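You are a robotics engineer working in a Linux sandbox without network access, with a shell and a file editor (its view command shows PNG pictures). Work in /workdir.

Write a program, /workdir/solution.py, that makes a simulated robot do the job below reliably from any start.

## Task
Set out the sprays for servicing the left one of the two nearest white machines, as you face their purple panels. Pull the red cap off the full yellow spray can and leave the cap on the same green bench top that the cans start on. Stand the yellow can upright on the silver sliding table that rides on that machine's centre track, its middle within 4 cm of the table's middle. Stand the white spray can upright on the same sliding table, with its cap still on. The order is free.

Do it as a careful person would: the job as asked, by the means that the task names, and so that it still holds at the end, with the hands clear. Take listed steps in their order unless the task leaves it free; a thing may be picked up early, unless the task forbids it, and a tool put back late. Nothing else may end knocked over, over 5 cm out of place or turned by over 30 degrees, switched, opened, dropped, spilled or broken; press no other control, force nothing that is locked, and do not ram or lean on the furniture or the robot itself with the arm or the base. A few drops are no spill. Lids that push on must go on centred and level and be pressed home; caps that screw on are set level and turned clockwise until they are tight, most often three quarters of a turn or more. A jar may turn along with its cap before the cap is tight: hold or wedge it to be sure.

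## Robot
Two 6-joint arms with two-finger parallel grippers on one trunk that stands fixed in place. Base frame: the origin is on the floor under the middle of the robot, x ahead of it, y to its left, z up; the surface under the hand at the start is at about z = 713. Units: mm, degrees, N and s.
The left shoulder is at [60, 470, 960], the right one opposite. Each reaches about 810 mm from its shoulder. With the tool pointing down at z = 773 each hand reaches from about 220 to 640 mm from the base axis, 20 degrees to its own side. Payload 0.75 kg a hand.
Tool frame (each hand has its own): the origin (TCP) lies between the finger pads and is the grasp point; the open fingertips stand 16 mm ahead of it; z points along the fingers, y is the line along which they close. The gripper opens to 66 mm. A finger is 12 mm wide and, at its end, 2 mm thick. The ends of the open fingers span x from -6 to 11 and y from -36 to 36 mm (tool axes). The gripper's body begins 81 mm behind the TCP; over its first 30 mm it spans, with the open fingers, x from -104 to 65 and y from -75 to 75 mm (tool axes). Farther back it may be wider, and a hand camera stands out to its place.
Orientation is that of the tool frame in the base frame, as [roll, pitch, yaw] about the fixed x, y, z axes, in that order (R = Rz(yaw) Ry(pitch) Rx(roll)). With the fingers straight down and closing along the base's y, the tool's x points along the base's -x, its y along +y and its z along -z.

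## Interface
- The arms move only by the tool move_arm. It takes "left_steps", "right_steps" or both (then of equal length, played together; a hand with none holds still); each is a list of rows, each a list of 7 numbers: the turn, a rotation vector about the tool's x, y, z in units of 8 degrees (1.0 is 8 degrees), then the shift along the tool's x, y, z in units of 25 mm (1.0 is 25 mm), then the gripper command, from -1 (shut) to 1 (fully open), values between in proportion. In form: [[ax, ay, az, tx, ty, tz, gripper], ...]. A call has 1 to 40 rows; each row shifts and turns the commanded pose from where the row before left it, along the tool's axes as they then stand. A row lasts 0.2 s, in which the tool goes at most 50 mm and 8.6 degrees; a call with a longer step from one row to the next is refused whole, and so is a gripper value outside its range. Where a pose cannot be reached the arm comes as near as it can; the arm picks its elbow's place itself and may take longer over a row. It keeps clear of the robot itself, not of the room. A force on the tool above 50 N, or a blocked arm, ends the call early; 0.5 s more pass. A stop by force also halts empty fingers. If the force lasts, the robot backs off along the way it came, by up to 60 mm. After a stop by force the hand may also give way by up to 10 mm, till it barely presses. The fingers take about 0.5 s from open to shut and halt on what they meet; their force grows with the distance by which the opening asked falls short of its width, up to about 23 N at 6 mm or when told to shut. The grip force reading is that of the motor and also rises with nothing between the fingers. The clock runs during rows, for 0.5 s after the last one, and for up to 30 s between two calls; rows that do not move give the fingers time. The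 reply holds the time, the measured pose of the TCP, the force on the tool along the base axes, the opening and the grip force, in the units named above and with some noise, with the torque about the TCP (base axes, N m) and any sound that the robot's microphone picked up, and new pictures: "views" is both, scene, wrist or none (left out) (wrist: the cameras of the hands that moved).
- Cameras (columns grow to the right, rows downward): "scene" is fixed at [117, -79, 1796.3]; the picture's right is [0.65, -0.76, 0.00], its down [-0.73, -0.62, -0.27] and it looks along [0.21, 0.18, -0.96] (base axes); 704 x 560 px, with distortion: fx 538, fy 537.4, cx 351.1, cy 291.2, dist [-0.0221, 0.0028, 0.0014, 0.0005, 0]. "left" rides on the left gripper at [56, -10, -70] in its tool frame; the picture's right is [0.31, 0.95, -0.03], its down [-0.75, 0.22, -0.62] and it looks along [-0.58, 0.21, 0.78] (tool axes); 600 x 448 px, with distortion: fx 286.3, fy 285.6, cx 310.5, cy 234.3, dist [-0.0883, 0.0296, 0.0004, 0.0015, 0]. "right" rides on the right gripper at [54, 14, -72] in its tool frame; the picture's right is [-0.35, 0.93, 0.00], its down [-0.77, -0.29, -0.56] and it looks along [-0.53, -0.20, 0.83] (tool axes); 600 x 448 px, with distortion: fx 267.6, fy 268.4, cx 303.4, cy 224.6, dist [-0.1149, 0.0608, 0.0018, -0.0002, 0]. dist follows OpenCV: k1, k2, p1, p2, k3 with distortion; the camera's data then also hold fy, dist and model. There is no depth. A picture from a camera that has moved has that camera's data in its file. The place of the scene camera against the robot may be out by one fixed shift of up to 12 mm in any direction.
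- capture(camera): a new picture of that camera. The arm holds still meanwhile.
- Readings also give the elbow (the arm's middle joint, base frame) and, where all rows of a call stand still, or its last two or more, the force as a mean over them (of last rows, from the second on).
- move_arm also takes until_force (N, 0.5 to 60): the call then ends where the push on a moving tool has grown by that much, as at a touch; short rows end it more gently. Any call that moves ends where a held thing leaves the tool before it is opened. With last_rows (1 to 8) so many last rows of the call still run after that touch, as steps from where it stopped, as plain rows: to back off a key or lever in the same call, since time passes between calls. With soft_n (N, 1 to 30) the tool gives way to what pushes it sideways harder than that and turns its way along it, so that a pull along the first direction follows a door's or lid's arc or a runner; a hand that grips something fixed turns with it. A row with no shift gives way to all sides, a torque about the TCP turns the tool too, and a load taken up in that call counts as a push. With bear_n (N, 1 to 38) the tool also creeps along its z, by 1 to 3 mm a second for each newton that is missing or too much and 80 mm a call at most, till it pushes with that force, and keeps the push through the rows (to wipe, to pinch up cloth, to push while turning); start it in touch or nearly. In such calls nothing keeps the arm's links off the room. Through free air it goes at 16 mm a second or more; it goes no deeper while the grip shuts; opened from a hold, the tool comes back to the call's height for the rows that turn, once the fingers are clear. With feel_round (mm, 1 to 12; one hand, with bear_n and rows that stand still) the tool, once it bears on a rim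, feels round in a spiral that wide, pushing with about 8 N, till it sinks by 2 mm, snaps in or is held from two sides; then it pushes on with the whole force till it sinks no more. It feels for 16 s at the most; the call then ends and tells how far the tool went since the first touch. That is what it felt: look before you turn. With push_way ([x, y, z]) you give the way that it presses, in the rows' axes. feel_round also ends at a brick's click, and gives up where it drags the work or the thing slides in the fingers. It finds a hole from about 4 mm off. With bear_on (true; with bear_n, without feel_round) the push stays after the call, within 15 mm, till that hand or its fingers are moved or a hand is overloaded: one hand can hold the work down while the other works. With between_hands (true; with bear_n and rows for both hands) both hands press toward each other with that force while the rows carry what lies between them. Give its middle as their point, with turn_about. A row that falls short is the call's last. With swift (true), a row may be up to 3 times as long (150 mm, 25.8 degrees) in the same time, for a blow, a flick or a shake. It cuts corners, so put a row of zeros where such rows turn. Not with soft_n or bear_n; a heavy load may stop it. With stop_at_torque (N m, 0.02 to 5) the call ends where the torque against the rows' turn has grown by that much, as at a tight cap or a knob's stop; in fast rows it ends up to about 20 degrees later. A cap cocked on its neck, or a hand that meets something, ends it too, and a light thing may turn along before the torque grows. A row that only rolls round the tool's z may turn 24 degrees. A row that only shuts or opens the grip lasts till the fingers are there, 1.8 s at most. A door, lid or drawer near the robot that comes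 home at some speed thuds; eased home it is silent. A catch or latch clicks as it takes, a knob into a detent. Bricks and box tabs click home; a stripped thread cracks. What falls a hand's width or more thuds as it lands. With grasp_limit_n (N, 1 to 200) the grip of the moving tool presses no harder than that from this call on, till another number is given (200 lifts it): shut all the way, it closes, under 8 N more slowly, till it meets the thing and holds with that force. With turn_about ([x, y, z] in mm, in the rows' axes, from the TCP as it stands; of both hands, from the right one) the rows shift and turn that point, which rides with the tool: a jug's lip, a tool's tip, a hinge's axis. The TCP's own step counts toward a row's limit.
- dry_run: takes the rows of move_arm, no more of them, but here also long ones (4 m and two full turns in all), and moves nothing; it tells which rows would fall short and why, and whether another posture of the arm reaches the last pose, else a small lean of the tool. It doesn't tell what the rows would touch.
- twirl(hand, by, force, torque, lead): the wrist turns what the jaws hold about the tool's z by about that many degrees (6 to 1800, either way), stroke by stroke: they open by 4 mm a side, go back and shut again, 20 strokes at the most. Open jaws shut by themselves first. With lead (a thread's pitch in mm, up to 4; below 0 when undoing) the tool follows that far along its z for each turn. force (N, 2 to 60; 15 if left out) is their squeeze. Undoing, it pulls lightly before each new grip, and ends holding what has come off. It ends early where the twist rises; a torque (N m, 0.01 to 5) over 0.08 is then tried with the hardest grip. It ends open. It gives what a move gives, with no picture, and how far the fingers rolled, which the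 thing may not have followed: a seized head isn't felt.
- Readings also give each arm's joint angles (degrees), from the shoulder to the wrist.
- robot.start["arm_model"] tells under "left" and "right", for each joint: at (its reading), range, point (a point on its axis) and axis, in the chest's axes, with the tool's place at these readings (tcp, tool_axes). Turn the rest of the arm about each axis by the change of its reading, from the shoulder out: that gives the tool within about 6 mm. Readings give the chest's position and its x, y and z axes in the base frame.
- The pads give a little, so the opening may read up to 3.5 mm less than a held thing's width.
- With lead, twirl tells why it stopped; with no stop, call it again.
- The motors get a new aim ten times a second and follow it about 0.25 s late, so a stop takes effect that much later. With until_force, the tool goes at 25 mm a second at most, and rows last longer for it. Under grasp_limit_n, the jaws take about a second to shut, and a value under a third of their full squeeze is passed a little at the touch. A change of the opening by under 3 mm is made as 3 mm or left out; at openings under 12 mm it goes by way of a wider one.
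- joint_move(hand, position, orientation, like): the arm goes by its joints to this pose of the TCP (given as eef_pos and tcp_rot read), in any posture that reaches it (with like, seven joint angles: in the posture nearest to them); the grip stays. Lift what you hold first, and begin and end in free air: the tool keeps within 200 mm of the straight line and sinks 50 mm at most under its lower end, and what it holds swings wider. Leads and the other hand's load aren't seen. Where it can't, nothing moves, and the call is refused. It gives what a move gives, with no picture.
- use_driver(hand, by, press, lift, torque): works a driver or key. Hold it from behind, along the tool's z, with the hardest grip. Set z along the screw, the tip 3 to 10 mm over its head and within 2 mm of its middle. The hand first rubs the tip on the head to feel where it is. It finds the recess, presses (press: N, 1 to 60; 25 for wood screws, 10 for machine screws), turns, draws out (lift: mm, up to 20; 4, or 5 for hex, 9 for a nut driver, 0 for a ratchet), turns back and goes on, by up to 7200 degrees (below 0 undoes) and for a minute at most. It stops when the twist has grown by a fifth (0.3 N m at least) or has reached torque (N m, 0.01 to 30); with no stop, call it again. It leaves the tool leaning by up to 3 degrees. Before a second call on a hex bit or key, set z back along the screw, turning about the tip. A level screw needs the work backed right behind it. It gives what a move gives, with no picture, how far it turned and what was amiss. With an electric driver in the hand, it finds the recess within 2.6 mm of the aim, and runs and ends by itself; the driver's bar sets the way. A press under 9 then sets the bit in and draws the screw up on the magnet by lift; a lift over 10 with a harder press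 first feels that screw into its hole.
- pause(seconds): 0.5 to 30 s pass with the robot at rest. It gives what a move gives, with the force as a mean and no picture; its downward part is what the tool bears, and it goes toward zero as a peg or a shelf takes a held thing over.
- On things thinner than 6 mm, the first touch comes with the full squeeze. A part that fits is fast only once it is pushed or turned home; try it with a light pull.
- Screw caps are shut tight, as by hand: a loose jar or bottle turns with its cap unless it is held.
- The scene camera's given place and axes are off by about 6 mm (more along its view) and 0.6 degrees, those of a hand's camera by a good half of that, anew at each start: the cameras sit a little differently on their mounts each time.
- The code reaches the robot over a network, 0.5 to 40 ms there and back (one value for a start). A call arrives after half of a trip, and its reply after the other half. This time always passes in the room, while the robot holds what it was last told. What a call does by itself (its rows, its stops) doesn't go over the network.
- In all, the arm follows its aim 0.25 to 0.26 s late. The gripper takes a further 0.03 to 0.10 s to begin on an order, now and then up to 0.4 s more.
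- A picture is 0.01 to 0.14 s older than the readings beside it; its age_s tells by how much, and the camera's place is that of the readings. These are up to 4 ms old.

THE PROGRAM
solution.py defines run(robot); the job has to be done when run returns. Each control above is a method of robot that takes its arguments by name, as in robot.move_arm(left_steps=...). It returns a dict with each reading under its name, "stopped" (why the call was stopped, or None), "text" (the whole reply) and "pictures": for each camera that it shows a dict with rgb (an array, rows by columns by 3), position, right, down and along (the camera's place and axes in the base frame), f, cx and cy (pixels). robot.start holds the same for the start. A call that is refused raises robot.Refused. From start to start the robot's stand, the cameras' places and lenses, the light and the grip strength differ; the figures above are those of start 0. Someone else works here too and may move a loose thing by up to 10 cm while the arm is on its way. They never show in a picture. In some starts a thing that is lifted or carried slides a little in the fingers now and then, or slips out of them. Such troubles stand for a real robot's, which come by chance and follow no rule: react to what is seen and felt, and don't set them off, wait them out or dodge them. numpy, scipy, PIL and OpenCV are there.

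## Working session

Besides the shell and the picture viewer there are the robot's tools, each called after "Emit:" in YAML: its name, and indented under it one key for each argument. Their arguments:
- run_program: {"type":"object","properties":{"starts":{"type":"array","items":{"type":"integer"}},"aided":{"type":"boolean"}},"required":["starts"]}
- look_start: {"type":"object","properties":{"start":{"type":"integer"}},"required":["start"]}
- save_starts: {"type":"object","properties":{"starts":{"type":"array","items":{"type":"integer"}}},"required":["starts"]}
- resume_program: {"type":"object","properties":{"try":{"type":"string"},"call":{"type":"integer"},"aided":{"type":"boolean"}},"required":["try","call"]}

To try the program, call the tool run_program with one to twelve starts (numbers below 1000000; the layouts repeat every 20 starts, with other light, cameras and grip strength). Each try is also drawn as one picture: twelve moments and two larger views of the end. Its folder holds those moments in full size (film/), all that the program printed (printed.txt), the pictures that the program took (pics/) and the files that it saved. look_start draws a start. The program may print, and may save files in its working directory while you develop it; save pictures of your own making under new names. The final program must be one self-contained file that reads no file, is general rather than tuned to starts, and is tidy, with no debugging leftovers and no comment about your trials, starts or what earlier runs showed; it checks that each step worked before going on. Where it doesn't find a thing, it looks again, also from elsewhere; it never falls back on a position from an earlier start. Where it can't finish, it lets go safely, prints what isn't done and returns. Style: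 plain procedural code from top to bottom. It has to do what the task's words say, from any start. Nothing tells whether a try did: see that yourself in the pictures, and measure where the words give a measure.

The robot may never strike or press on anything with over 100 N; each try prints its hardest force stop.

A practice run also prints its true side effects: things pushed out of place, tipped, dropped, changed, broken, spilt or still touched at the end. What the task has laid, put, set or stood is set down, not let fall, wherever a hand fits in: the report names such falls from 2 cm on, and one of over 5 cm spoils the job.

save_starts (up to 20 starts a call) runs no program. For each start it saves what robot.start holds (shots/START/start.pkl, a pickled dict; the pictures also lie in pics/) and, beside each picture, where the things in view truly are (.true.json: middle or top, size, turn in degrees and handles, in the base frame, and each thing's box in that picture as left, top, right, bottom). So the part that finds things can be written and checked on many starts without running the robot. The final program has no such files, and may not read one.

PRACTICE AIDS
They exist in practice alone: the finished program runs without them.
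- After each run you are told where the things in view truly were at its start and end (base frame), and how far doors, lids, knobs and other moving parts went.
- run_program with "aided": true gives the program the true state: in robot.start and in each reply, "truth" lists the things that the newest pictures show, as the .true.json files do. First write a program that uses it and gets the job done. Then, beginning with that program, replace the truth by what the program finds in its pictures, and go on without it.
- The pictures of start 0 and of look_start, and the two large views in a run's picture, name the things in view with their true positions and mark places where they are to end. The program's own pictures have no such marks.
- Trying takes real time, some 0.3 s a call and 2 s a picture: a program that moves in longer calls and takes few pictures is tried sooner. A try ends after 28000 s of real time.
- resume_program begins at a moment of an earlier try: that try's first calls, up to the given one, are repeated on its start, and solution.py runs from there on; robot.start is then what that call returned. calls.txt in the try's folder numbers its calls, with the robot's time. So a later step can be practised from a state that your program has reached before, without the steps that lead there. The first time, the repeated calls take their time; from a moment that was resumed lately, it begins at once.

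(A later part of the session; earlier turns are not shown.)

```bash
cd /workdir/dev && wc -l p1.py p2.py wrap.py && cat p1.py
```

```text
  570 p1.py
  762 p2.py
   80 wrap.py
 1412 total
"""Set out the two spray cans on the sliding table of the left machine.

All places are given in the machine's frame, in mm: the origin is on the bench under the
middle of the table, x runs along the track away from the panel, y to the left and z up.
Each arm calibrates itself against the machine's edges with its own camera. The fingers
are wider apart at their roots than at their tips, so they are lowered over a can from above.
"""
from types import SimpleNamespace

import cv2
import numpy as np
from scipy.ndimage import gaussian_filter1d
from scipy.spatial.transform import Rotation

# The robot. Joints: waist, shoulder, elbow, forearm roll, wrist bend, wrist roll.
HANDS = ("left", "right")
UPPER_ARM, FOREARM, HAND_LENGTH, ELBOW_SET = 305.9, 300.0, 200.0, 11.25
JOINT_LOW = np.array([-175, -104, ELBOW_SET + 8, -175, 6, -175])
JOINT_HIGH = np.array([175, 70, 178, 175, 126, 175])
JOINT_FRICTION = np.array([0.12, 0.25, 0.1, 0.4, 0.2, 0.25])
PARKED = np.array([0, -28, 85, 0, 105, 0])
SEARCH_POSTURES = ((-30, -25, 65, 30, 110, 95), (-20, -42, 75, 10, 115, 85), (-50, -42, 88, 20, 115, 55),
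                   (-30, -25, 50, 40, 110, 120), (-45, -42, 40, 40, 105, 165), (-45, -42, 100, 30, 95, 85))
LIFTING_LEVER = 365
STAND_FRONT, STAND_TOP = 178, 835
FINGER_MIDDLE, GAP_AT_TCP, GAP_SLOPE, PALM_DEPTH = 3.5, 67.7, 0.21, 86
HAND_POINTS = np.array([[x, side * y, z] for side in (-1, 0, 1) for xs, y, z in [
    ((-2, 9), 36, 16), ((-15, 22), 72, -55), ((-25, 30), 75, -78), ((-25, 30), 75, -105),
    ((45, 70), 30, -62), ((70,), 30, -88), ((-65, -108), 24, -95), ((-112,), 24, -130),
    ((-28, 28), 38, -150), ((-28, 28), 38, -190), ((-25, 25), 35, -225)] for x in xs], float)

# The machine's shape; its scale is measured.
PANEL_FOOT = np.array([-207.3, 0, 57.7])
PANEL_UP = np.array([0.6198, 0, 0.7848])
PANEL_OUT = np.array([-0.7848, 0, 0.6198])
PANEL = (-255.3, 255.3, 0, 127.3)
SCREEN = (-105.4, 45.4, 20.2, 117.4)
TABLE_HALF, TABLE_TOP, TABLE_SLOT = np.array([107, 174]), 203.5, 70.3
BODY_FRONT, BODY_HALF, BODY_TOP, TRACK_SLOT = -224, 285, 168.8, 42.1
STOP_BUTTON = np.array([-174, 205, 141])
GANTRY_FRONT, BENCH_EDGE = 230, -345

# The things: the colour of the outline, the shares of the height at which the cap begins and
# the red stripe lies, and a first guess at the radius and height, which are measured.
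KINDS = {
    "white can": SimpleNamespace(colour="pale", shoulder=0.765, stripe=0.63, capped=True, size=(30, 190)),
    "yellow can": SimpleNamespace(colour="warm", shoulder=0.815, stripe=0.69, capped=True, size=(30, 240)),
    "open can": SimpleNamespace(colour="warm", shoulder=0.815, stripe=0.69, capped=False),
    "red cap": SimpleNamespace(colour="red", shoulder=0.0, stripe=0.5, capped=True),
}
CAP_TO_BODY = 0.975
HOVER, CENTRE_TOLERANCE = 30, 36

# The calibration vector: the machine's scale and its table's slide, the machine's place and
# turn, and for each arm the errors of its base (6), its joints (6) and its camera's mount (6).
ARM_SPREAD = [12, 12, 12, 0.6, 0.6, 0.1, 1.5, 1.5, 1.5, 3, 3, 3, 3, 3, 3, 0.3, 0.3, 0.3]
SPREAD = np.array([0.08, 10, 110, 130, 60, 7] + ARM_SPREAD * 2)
ARM_START = {"left": 6, "right": 24}


class Trouble(Exception):
    """A step did not work."""


# ---------------------------------------------------------------- geometry

def frame(shift=(0, 0, 0), turn=(0, 0, 0)):
    pose = np.eye(4)
    pose[:3, :3] = cv2.Rodrigues(np.radians(np.array(turn, float)))[0]
    pose[:3, 3] = shift
    return pose


def step_between(start, end):
    """The shift and the turn, in the axes of start, that lead to end."""
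    step = np.linalg.solve(start, end)
    return np.r_[step[:3, 3], Rotation.from_matrix(step[:3, :3]).as_rotvec(degrees=True)]


def carry_points(pose, points):
    return points @ pose[:3, :3].T + pose[:3, 3]


def raised(pose, height):
    return frame((0, 0, height)) @ pose


def heading(azimuth):
    angle = np.radians(azimuth)
    return np.stack([np.cos(angle), np.sin(angle)], -1)


def hand_pose(xy, z, azimuth, pitch, depth):
    """The tool pose that has the point (xy, z) between the fingers, depth behind the TCP."""
    return (frame((*xy, z), (0, 0, azimuth)) @ frame(turn=(0, 90 + pitch, 0))
            @ frame((-FINGER_MIDDLE, 0, depth)))


def elbow_frame(q):
    return (frame(turn=(0, 0, q[0])) @ frame(turn=(0, q[1] + ELBOW_SET, 0))
            @ frame((0, 0, UPPER_ARM), (0, q[2] - ELBOW_SET, 0)))


def forward(q):
    """The tool pose, from the shoulder, at these joint angles."""
    return (elbow_frame(q) @ frame((0, 0, FOREARM), (0, 0, q[3])) @ frame(turn=(0, q[4], 0))
            @ frame((0, 0, HAND_LENGTH), (0, 0, q[5])))


def inverse(pose):
    """The joint angles for a tool pose; beyond the arm's reach the elbow comes out straight."""
    wrist = pose[:3, 3] - HAND_LENGTH * pose[:3, 2]
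    span = np.linalg.norm(wrist)
    waist = np.degrees(np.arctan2(wrist[1], wrist[0]))
    lean = np.degrees(np.arccos(wrist[2] / span))
    upper, fore = (np.degrees(np.arccos(np.clip((a * a + span * span - b * b) / (2 * a * span), -1, 1)))
                   for a, b in ((UPPER_ARM, FOREARM), (FOREARM, UPPER_ARM)))
    rest = (frame(turn=(0, 0, waist)) @ frame(turn=(0, lean + fore, 0)))[:3, :3].T @ pose[:3, :3]
    hand = [np.arctan2(rest[1, 2], rest[0, 2]), np.arccos(np.clip(rest[2, 2], -1, 1)),
            np.arctan2(rest[2, 1], -rest[2, 0])]
    return np.r_[waist, lean - upper - ELBOW_SET, upper + fore + ELBOW_SET, np.degrees(hand)]


def robust_fit(residuals, start, prior, spread, noise, rounds=4):
    """Gauss-Newton with a Cauchy loss and a Gaussian prior. Gives the values and their covariance."""
    values = np.array(start, float)
    for _ in range(rounds):
        miss = residuals(values)
        slopes = np.array([(residuals(values + probe) - miss) / probe.sum()
                           for probe in np.diag(1e-4 * spread)]).T
        change = np.zeros(len(values))
        for widen in (4, 2, 1, 1):
            weight = 1 / (noise ** 2 + ((miss + slopes @ change) / widen) ** 2)
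            normal = slopes.T @ (slopes * weight[:, None]) + np.diag(spread ** -2.0)
            change = -np.linalg.solve(normal, slopes.T @ (weight * miss) + (values - prior) / spread ** 2)
        values += change
    return values, np.linalg.inv(normal)


# ---------------------------------------------------------------- the calibrated arms

def robot_frame(calibration):
    """The robot's base frame in the machine's."""
    return np.linalg.inv(frame(calibration[2:5], (0, 0, calibration[5])))


def arm_errors(arm, calibration):
    """The true shoulder frame, the joints' offsets and the camera's true mount."""
    own = calibration[ARM_START[arm.name]:][:18]
    shoulder = robot_frame(calibration) @ frame(arm.shoulder + own[:3], own[3:6])
    return shoulder, own[6:12], arm.mount @ frame(own[12:15], own[15:])


def read_pose(arm, reading):
    pose = frame(np.array(reading[arm.name + "_eef_pos"]) - arm.shoulder)
    pose[:3, :3] = Rotation.from_euler("xyz", reading[arm.name + "_tcp_rot"], degrees=True).as_matrix()
    return pose


def read_joints(arm, reading):
    q = inverse(read_pose(arm, reading))
    if reading[arm.name + "_joint angles"][5] < 0:
        q[3:] = q[3] - 180 * np.sign(q[3]), -q[4], q[5] - 180 * np.sign(q[5])
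    return q


def tool_at(arm, q):
    shoulder, offsets, _ = arm.errors
    return shoulder @ forward(q + offsets)


def tool_now(job, arm):
    return tool_at(arm, read_joints(arm, job.reading))


def joints_for(arm, pose):
    shoulder, offsets, _ = arm.errors
    return inverse(np.linalg.solve(shoulder, pose)) - offsets


def camera_pose(view, calibration):
    shoulder, offsets, mount = arm_errors(view.arm, calibration)
    return shoulder @ forward(view.joints + offsets) @ view.rounding @ mount


def set_calibration(job, calibration, covariance):
    job.calibration, job.covariance, job.scale = calibration, covariance, calibration[0]
    job.table = np.array([calibration[1], 0, TABLE_TOP * job.scale])
    for arm in (job.left, job.right):
        arm.errors = arm_errors(arm, calibration)


# ---------------------------------------------------------------- pictures

def picture_frame(arm, picture):
    pose = frame(np.array(picture["position"]) - arm.shoulder)
    axes = np.array([picture["right"], picture["down"], picture["along"]]).T
    pose[:3, :3] = Rotation.from_matrix(axes).as_matrix()
    return pose


def project(lens, camera, points):
    """Pixels of points seen from one camera pose or from a stack of them."""
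    local = (points - camera[..., None, :3, 3]) @ camera[..., :3, :3]
    ahead = np.maximum(local[..., 2], 1)
    x, y = local[..., 0] / ahead, local[..., 1] / ahead
    k1, k2, p1, p2, k3 = lens["dist"]
    square = x * x + y * y
    r = np.minimum(square, 3)
    bulge = 1 + r * (k1 + r * (k2 + r * k3)) + (square > 3)
    return np.stack([(x * bulge + 2 * p1 * x * y + p2 * (r + 2 * x * x)) * lens["f"] + lens["cx"],
                     (y * bulge + p1 * (r + 2 * y * y) + 2 * p2 * x * y) * lens["fy"] + lens["cy"]], -1)


def sample(image, pixels):
    grid = np.clip(pixels, -9, 9999).astype(np.float32).reshape(-1, pixels.shape[-2], 2)
    return cv2.remap(image, grid, None, cv2.INTER_LINEAR).reshape(pixels.shape[:-1] + image.shape[2:])


def ramp(value, low, high):
    return np.clip((value - low) / (high - low), 0, 1).astype(np.float32)


def unhidden(arm, gap):
    """The part of the hand camera's picture that the fingers leave free."""
    mask = np.ones(arm.lens["rgb"].shape[:2], np.float32)
    for side in (-1, 1):
        corners = np.array([[x, side * (gap / 2 + y), z] for y, z, xs in [
            (-2, 16, (0, 11)), (4, 16, (0, 11)), (4, -58, (-24, 26)), (38, -48, (-24, 26))] for x in xs])
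        rim = np.concatenate([np.linspace(a, b, 12) for a in corners for b in corners])
        pixels = np.clip(project(arm.lens, arm.errors[2], rim), -2000, 2000)
        cv2.fillConvexPoly(mask, cv2.convexHull(pixels.astype(np.int32)), 0)
    return mask


def make_view(arm, picture, reading):
    """A white-balanced picture with maps of the colours that matter."""
    image = picture["rgb"].astype(np.float32)
    smooth = cv2.GaussianBlur(image, (0, 0), 0.8)
    high, low = smooth.max(2), smooth.min(2)
    grey = (low > 0.65 * high) & (high < 245)
    white = np.median(smooth[grey & (high >= np.percentile(high[grey], 80))], 0)
    gains = 1 + (white.mean() / white - 1) * ramp(low, 250, 215)[..., None]
    smooth = smooth * gains + 4
    r, g, b = np.moveaxis(smooth, 2, 0)
    colours = {
        "purple": ramp(b / np.maximum(r, g), 1.1, 1.25) * ramp(r / g, 0.8, 0.95),
        "warm": ramp(r / b, 1.35, 1.7) * ramp(r / g, 0.8, 0.9),
        "red": ramp(r / np.maximum(g, b), 1.25, 1.7),
        "green": ramp(g / r, 1.2, 1.45) * ramp(g / b, 0.7, 0.8),
        "pale": ramp(smooth.min(2) / smooth.max(2), 0.68, 0.8) * ramp(g / white.mean(), 0.3, 0.5),
        "dark": ramp(np.ptp(smooth, axis=2), 20, 12) * ramp(g / white.mean(), 0.55, 0.45),
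    }
    joints = read_joints(arm, reading)
    rounding = np.linalg.solve(forward(joints), picture_frame(arm, picture)) @ np.linalg.inv(arm.mount)
    gap = reading[arm.name + "_finger_gap"]
    return SimpleNamespace(arm=arm, image=image * gains, colours=colours, joints=joints,
                           rounding=rounding, gap=gap, free=unhidden(arm, gap))


def find_edges(view, camera, points, tangents, inside, reach):
    """Seek each model edge across its line, within reach pixels.

    inside names the colour on the right of the tangent, or is "slot" for a thin dark line.
    Gives the pixels found, the normals, and which points were found and which are in sight.
    """
    pixels = project(view.arm.lens, camera, points)
    along = project(view.arm.lens, camera, points + 0.2 * tangents) - pixels
    along /= np.linalg.norm(along, axis=1, keepdims=True) + 1e-9
    normals = np.stack([along[:, 1], -along[:, 0]], 1)
    offsets = np.arange(-reach - 4, reach + 4.1, 0.5)
    lines = pixels[:, None] + offsets[:, None] * normals[:, None]
    profile = np.mean([sample(view.image, lines + k * along[:, None]) for k in (-1.5, -0.5, 0.5, 1.5)], 0)
    light = profile[..., :2].mean(2)
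    before, after = light[:, :-16], light[:, 16:]
    if inside == "slot":
        strength = 20 * gaussian_filter1d(light, 3, axis=1, order=2)
        gate = light[:, 8:-8] < 0.85 * np.minimum(before, after)
    else:
        if inside in ("purple", "dark"):
            strength = 6 * gaussian_filter1d(light, 1.6, axis=1, order=1)
        else:
            brightest = profile.max(1, keepdims=True) + 1
            linear = brightest * (profile / brightest) ** 2.2
            strength = 6 * np.linalg.norm(gaussian_filter1d(linear, 1.6, axis=1, order=1), axis=2)
        colour = sample(view.colours[inside], lines)
        gate = colour[:, 2:-14] * (1 - 0.5 * colour[:, 14:-2])
    mask = np.ones_like(view.free) if inside == "dark" else view.free
    free = sample(mask, lines) > 0.99
    free = free[:, :-16] & free[:, 16:]
    left, middle, right = strength[:, 7:-9], strength[:, 8:-8], strength[:, 9:-7]
    score = np.minimum(middle / (np.maximum(before, after) + 40), 0.6) * gate * free
    score *= (middle >= left) & (middle > right)
    offsets = offsets[8:-8]
    best = np.arange(len(points)), (score * (1 - 0.5 * abs(offsets) / reach)).argmax(1)
    peak = 0.25 * (left - right)[best] / np.minimum((left - 2 * middle + right)[best], -1e-6)
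    return SimpleNamespace(pixels=pixels + (offsets[best[1]] + peak)[:, None] * normals, normals=normals,
                           found=score[best] > 0.1, in_sight=free[:, len(offsets) // 2])


def join_edges(parts):
    return SimpleNamespace(**{key: np.concatenate([vars(part)[key] for part in parts]) for key in vars(parts[0])})


def edge_misses(lens, camera, points, edges):
    """How far, in pixels, each model point lies from the edge found for it (0 where none was)."""
    return np.where(edges.found, ((project(lens, camera, points) - edges.pixels) * edges.normals).sum(1), 0)


def line_points(lines, trim):
    """Points and tangents along straight lines given as (start, end, count)."""
    points, tangents = [], []
    for start, end, count in lines:
        way = np.subtract(end, start) / np.linalg.norm(np.subtract(end, start))
        points.append(np.linspace(start + trim * way, end - trim * way, count))
        tangents.append(np.tile(way, (count, 1)))
    return np.vstack(points), np.vstack(tangents)


# ---------------------------------------------------------------- calibration by the machine

def on_panel(y, up, out=0.0):
    return PANEL_FOOT + up * PANEL_UP + out * PANEL_OUT + (0, y, 0)


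def machine_model():
    """The borders of the panel and its screen, then the slots of the track and of the table."""
    y0, y1, v0, v1 = PANEL
    panel = [on_panel(y, v) for y, v in ((y0, v0), (y1, v0), (y1, v1), (y0, v1))]
    y0, y1, v0, v1 = SCREEN
    screen = [on_panel(y, v, 1.4) for y, v in ((y1, v0), (y0, v0), (y0, v1), (y1, v1))]
    lines = [(panel[i], panel[(i + 1) % 4], (26, 10)[i % 2]) for i in range(4)]
    lines += [(screen[i], screen[(i + 1) % 4], 8) for i in range(4)]
    lines += [((150, y, BODY_TOP), (380, y, BODY_TOP), 8) for y in (-TRACK_SLOT, TRACK_SLOT)]
    lines += [((x, -170, TABLE_TOP), (x, 170, TABLE_TOP), 18) for x in (-TABLE_SLOT, TABLE_SLOT)]
    points, tangents = line_points(lines, 10)
    return SimpleNamespace(points=points, tangents=tangents, slot=points[:, 2] > BODY_TOP - 1,
                           sliding=points[:, 2] > TABLE_TOP - 1)


def machine_points(job, calibration):
    return job.machine.points * calibration[0] + np.outer(job.machine.sliding, (calibration[1], 0, 0))


def finger_model(gap):
    """The outline of both fingertips in the tool frame."""
    lines = []
    for side in (-1, 1):
        a, b, c, d, e = (np.array([x, side * (gap / 2 + y), z]) for x, y, z in [
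            (-12.8, 3.15, -24), (0.8, -0.55, 14.1), (10.3, -0.55, 14.1), (10.3, 1.85, 14.1), (18.1, 17.9, -24)])
        lines += [(*ends[::side], count) for ends, count in (((a, b), 12), ((b, c), 4), ((d, e), 12))]
    return line_points(lines, 3)


def camera_doubt(job, view):
    """The expected camera pose, and a square root of the covariance of its shift and turn."""
    camera = camera_pose(view, job.calibration)
    slopes = np.array([step_between(camera, camera_pose(view, job.calibration + probe)) / probe.sum()
                       for probe in np.diag(1e-3 * SPREAD)]).T
    floor = np.diag([1.5, 1.5, 1.5, 0.25, 0.25, 0.25]) ** 2
    return camera, np.linalg.cholesky(slopes @ job.covariance @ slopes.T + floor)


def guess_cameras(job, view, camera, doubt):
    """Camera poses, in units of the doubt, from which the panel would cover the purple pixels."""
    purple = [on_panel(y, v) for y in (-245, -180, -150, -115, 55, 90, 130, 165, 245) for v in (10, 45, 85, 118)]
    other = [on_panel(y, v) for y in np.linspace(-240, 240, 9) for v in (-12, 140)]
    other += [on_panel(y, v) for y in (-268, -92, -30, 32, 268) for v in (35, 70, 105)]
    points = np.array(purple + other) * job.scale
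    guesses = 1.2 * job.random.normal(size=(30000 if doubt[0, 0] > 50 else 5000, 6))
    for blur, jitter in ((8, 0.3), (6, 0.2), (4, 0.1), (3, 0.05), (2, 0.025), (2, 0)):
        steps = guesses @ doubt.T
        cameras = np.tile(np.eye(4), (len(steps), 1, 1))
        cameras[:, :3, 3] = steps[:, :3]
        cameras[:, :3, :3] = Rotation.from_rotvec(steps[:, 3:], degrees=True).as_matrix()
        pixels = project(view.arm.lens, camera @ cameras, points)
        seen = sample(cv2.GaussianBlur(view.colours["purple"], (0, 0), blur), pixels)
        seen[:, :len(purple)] -= 0.3
        seen[:, len(purple):] *= -1
        score = (seen * sample(view.free, pixels)).sum(1) - 0.1 * (guesses ** 2).sum(1)
        best = guesses[np.argsort(-score)[:100]]
        guesses = np.vstack([best, np.repeat(best, 30, 0) + jitter * job.random.normal(size=(3000, 6))])
    return best[[0, 5, 20, 60]]


def match_machine(job, view):
    """The machine's edges in this view, or None where they can't be told for sure."""
    camera, doubt = camera_doubt(job, view)
    model, points, lens = job.machine, machine_points(job, job.calibration), view.arm.lens
    spread = np.linalg.norm(doubt, axis=1)
    guesses = [np.zeros(6)]
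    if spread[:3].max() > 4 or spread[3:].max() > 0.6:
        guesses += list(guess_cameras(job, view, camera, doubt))

    def posed(guess):
        return camera @ frame(*np.split(doubt @ guess, 2))

    best = None
    for guess in guesses:
        for reach in (12, 7, 4, 3):
            edges = join_edges([find_edges(view, posed(guess), points[part], model.tangents[part], inside, reach)
                                for part, inside in ((~model.slot, "purple"), (model.slot, "slot"))])
            guess, _ = robust_fit(lambda g: edge_misses(lens, posed(g), points, edges),
                                  guess, 0, np.ones(6), reach / 7, 2)
        edges.found &= abs(edge_misses(lens, posed(guess), points, edges)) < 0.8
        crossing = edges.found & (abs(model.tangents[:, 1]) < 0.5)
        enough = max(30 if len(guesses) == 1 else 60, 0.6 * (edges.in_sight & ~model.slot).sum())
        if edges.found.sum() >= enough and crossing.sum() >= 10 and np.linalg.norm(guess) < 7:
            if best is None or edges.found.sum() > best.found.sum():
                best = edges
    return best


def match_fingers(view):
    """The fingertips' outline in this view, or None."""
    points, tangents = finger_model(view.gap)
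    arm, shift = view.arm, step_between(view.arm.mount, view.arm.errors[2])[:3]
    for reach in (20, 10, 5, 3):
        edges = find_edges(view, arm.mount @ frame(shift), points, tangents, "dark", reach)
        shift, _ = robust_fit(lambda s: edge_misses(arm.lens, arm.mount @ frame(s), points, edges),
                              shift, 0, np.full(3, 3.0), reach / 7, 2)
    edges.found &= abs(edge_misses(arm.lens, arm.mount @ frame(shift), points, edges)) < 1
    per_finger = edges.found.reshape(2, -1).sum(1)
    return (arm, points, edges) if per_finger.min() >= 8 and per_finger.sum() >= 32 else None


def recalibrate(job):
    def misses(calibration):
        points = machine_points(job, calibration)
        parts = [edge_misses(view.arm.lens, camera_pose(view, calibration), points, edges)
                 for view, edges in job.machine_sightings]
        parts += [2 * edge_misses(arm.lens, arm_errors(arm, calibration)[2], outline, edges)
                  for arm, outline, edges in job.finger_sightings]
        return np.concatenate(parts)

    calibration = job.calibration
    for _ in range(6):
        worst = np.percentile(abs(misses(calibration)), 99)
        calibration, covariance = robust_fit(misses, calibration, job.prior, SPREAD, max(0.7, worst / 4), 1)
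        if worst < 2.8:
            break
    set_calibration(job, calibration, covariance)


def look(job, arm):
    """Take a picture with this hand and refine the calibration by what it shows."""
    view = make_view(arm, job.robot.capture(camera=arm.name)["pictures"][arm.name], job.reading)
    fingers = match_fingers(view) if sum(seen[0] is arm for seen in job.finger_sightings) < 5 else None
    if fingers:
        job.finger_sightings.append(fingers)
    edges = match_machine(job, view)
    view.matched = edges is not None
    job.views = job.views[-5:] + [view]
    if view.matched:
        job.machine_sightings.append((SimpleNamespace(arm=arm, joints=view.joints, rounding=view.rounding), edges))
        recalibrate(job)
    return view


# ---------------------------------------------------------------- finding the cans

def outline(kind, shape, eye):
    """The outline of an upright can seen from eye (z over its foot): points of the unit cylinder, and tangents."""
    towards = eye[:2] - shape[:2]
    facing = np.degrees(np.arctan2(towards[1], towards[0]))
    half = np.degrees(np.arccos(min(1, shape[2] / np.linalg.norm(towards))))
    heights = np.linspace(0.04, 0.97 if kind.capped else kind.shoulder - 0.03, 36)
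    widths = np.where((heights > kind.shoulder) & (kind.shoulder > 0), CAP_TO_BODY, 1)
    points, tangents = [], []
    for side in (-1, 1):
        points.append(np.c_[widths[:, None] * heading(facing + side * half), heights])
        tangents.append(np.tile((0, 0, -side), (len(heights), 1)))
    near, far = facing + np.linspace(-0.8, 0.8, 10) * half, facing + 180 + np.linspace(-0.9, 0.9, 24) * (180 - half)
    rims = [(near, 1, 0.015, -1)]
    if kind.capped:
        rims.append((far, widths[-1], 1, -1) if eye[2] > shape[3] else (near, widths[-1], 1, 1))
    for angles, width, height, way in rims:
        points.append(np.c_[width * heading(angles), np.full(len(angles), height)])
        tangents.append(np.c_[way * heading(angles + 90), np.zeros(len(angles))])
    return np.vstack(points), np.vstack(tangents)


def on_can(unit, shape, foot):
    """Points of the unit cylinder on one can or many, each given as (x, y, radius, height)."""
    shape = shape[..., None, :]
    return np.concatenate([shape[..., :2] + unit[..., :2] * shape[..., 2:3], foot + unit[..., 2:] * shape[..., 3:]], -1)


def colour_score(job, view, kind, shapes, foot):
    """How well each of these cans would explain the colours in the view."""
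    camera = camera_pose(view, job.calibration)
    towards = camera[:2, 3] - shapes[:, :2]
    facing = np.degrees(np.arctan2(towards[:, 1], towards[:, 0]))[:, None]
    top = 1 if kind.capped else kind.shoulder
    levels = np.linspace(0.08, top - 0.05, 6)

    def share(colour, spots):
        angle, width, height = np.array(spots, float).T
        unit = np.concatenate([width[:, None] * heading(facing + angle), (0 * facing + height)[..., None]], -1)
        pixels = project(view.arm.lens, camera, on_can(unit, shapes, foot))
        free = sample(view.free, pixels)
        return (sample(view.colours[colour], pixels) * free).sum(1) / np.maximum(free.sum(1), 0.7 * len(spots))

    body = [(angle, 1, level) for angle in (-45, 0, 45) for level in levels]
    beside = [(angle, 1.35, level) for angle in (-85, 85) for level in levels]
    beside += [(angle, 1.35, 0) for angle in (-40, 0, 40)]
    if kind.capped:
        body += [(angle, 0.7, 1) for angle in range(0, 360, 60)]
        beside += [(angle, 1.35, 1) for angle in range(120, 241, 30)]
    stripe = np.max([share("red", [(angle, 1, kind.stripe + off) for angle in (-45, -20, 0, 20, 45)])
                     for off in (-0.03, 0, 0.03)], 0)
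    score = share(kind.colour, body) - 0.6 * share(kind.colour, beside) + 0.4 * np.minimum(2 * stripe, 1)
    if kind.shoulder > 0:
        score -= share("red", [(0, 1, level) for level in (0.1, 0.25, 0.4, 0.5)])
    if kind.capped:
        red_top = share("red", [(angle, 0.6, 1) for angle in range(0, 360, 90)])
        score -= red_top if kind.colour == "pale" else 1 - red_top
    return score


def fit_can(job, views, kind, shape, foot, spread, lowest=0.0):
    """Fit the outline above the share lowest of the height.

    Gives the shape, its uncertainty in mm, and the share of the outline that each view bears out.
    """
    cameras = [camera_pose(view, job.calibration) for view in views]
    prior = shape
    for reach in (9, 5, 3):
        sights = []
        for view, camera in zip(views, cameras):
            unit, tangents = outline(kind, shape, camera[:3, 3] - (0, 0, foot))
            used = unit[:, 2] >= lowest
            points = on_can(unit[used], shape, foot)
            zoom = max(1, 0.8 * view.arm.lens["f"] / np.linalg.norm(points - camera[:3, 3], axis=1).min())
            edges = find_edges(view, camera, points, tangents[used], kind.colour, round(reach * min(zoom, 3)))
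            sights.append((view.arm.lens, camera, unit[used], zoom, edges))

        def misses(trial):
            return [edge_misses(lens, camera, on_can(unit, trial, foot), edges) / zoom
                    for lens, camera, unit, zoom, edges in sights]

        shape, covariance = robust_fit(lambda trial: np.concatenate(misses(trial)), shape, prior, spread, reach / 6, 2)
    supports = [(edges.found & (abs(miss) < 1.3)).sum() / max(edges.in_sight.sum(), 0.4 * len(miss))
                for (*_, edges), miss in zip(sights, misses(shape))]
    return shape, np.sqrt(np.trace(covariance)), np.array(supports)


def detect(job, views, thing, area):
    """Seek the thing standing on area (x0, x1, y0, y1, z); note its place and size if it is there."""
    kind, foot = KINDS[thing.name], area[4]
    sizes = [thing.shape[2:]] if thing.measured else [thing.shape[2:] * (1, k) for k in (0.88, 0.94, 1, 1.06, 1.12)]
    shapes = np.array([(x, y, *size) for size in sizes
                       for x in np.arange(area[0], area[1], 6) for y in np.arange(area[2], area[3], 6)])
    score = sum(np.maximum(colour_score(job, view, kind, shapes, foot), 0) for view in views)
    spread = np.array([20, 20, 0.3, 1] if thing.measured else [20, 20, 3, 12])
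    best, best_shape = 0, None
    for _ in range(3):
        pick = score.argmax()
        if score[pick] < 0.5:
            break
        shape, doubt, supports = fit_can(job, views, kind, shapes[pick], foot, spread)
        colours = np.array([colour_score(job, view, kind, shape[None], foot)[0] for view in views])
        agree = (supports > 0.5) & (colours > 0.6)
        if agree.sum() >= (1 if thing.measured else 2) and doubt < 3 and (supports + colours) @ agree > best:
            best, best_shape = (supports + colours) @ agree, shape
        score[np.linalg.norm(shapes - shapes[pick], axis=1) < 15] = -1
    if best_shape is not None:
        thing.shape, thing.foot = best_shape, foot
        thing.measured = thing.seen = True
    return best_shape is not None
```

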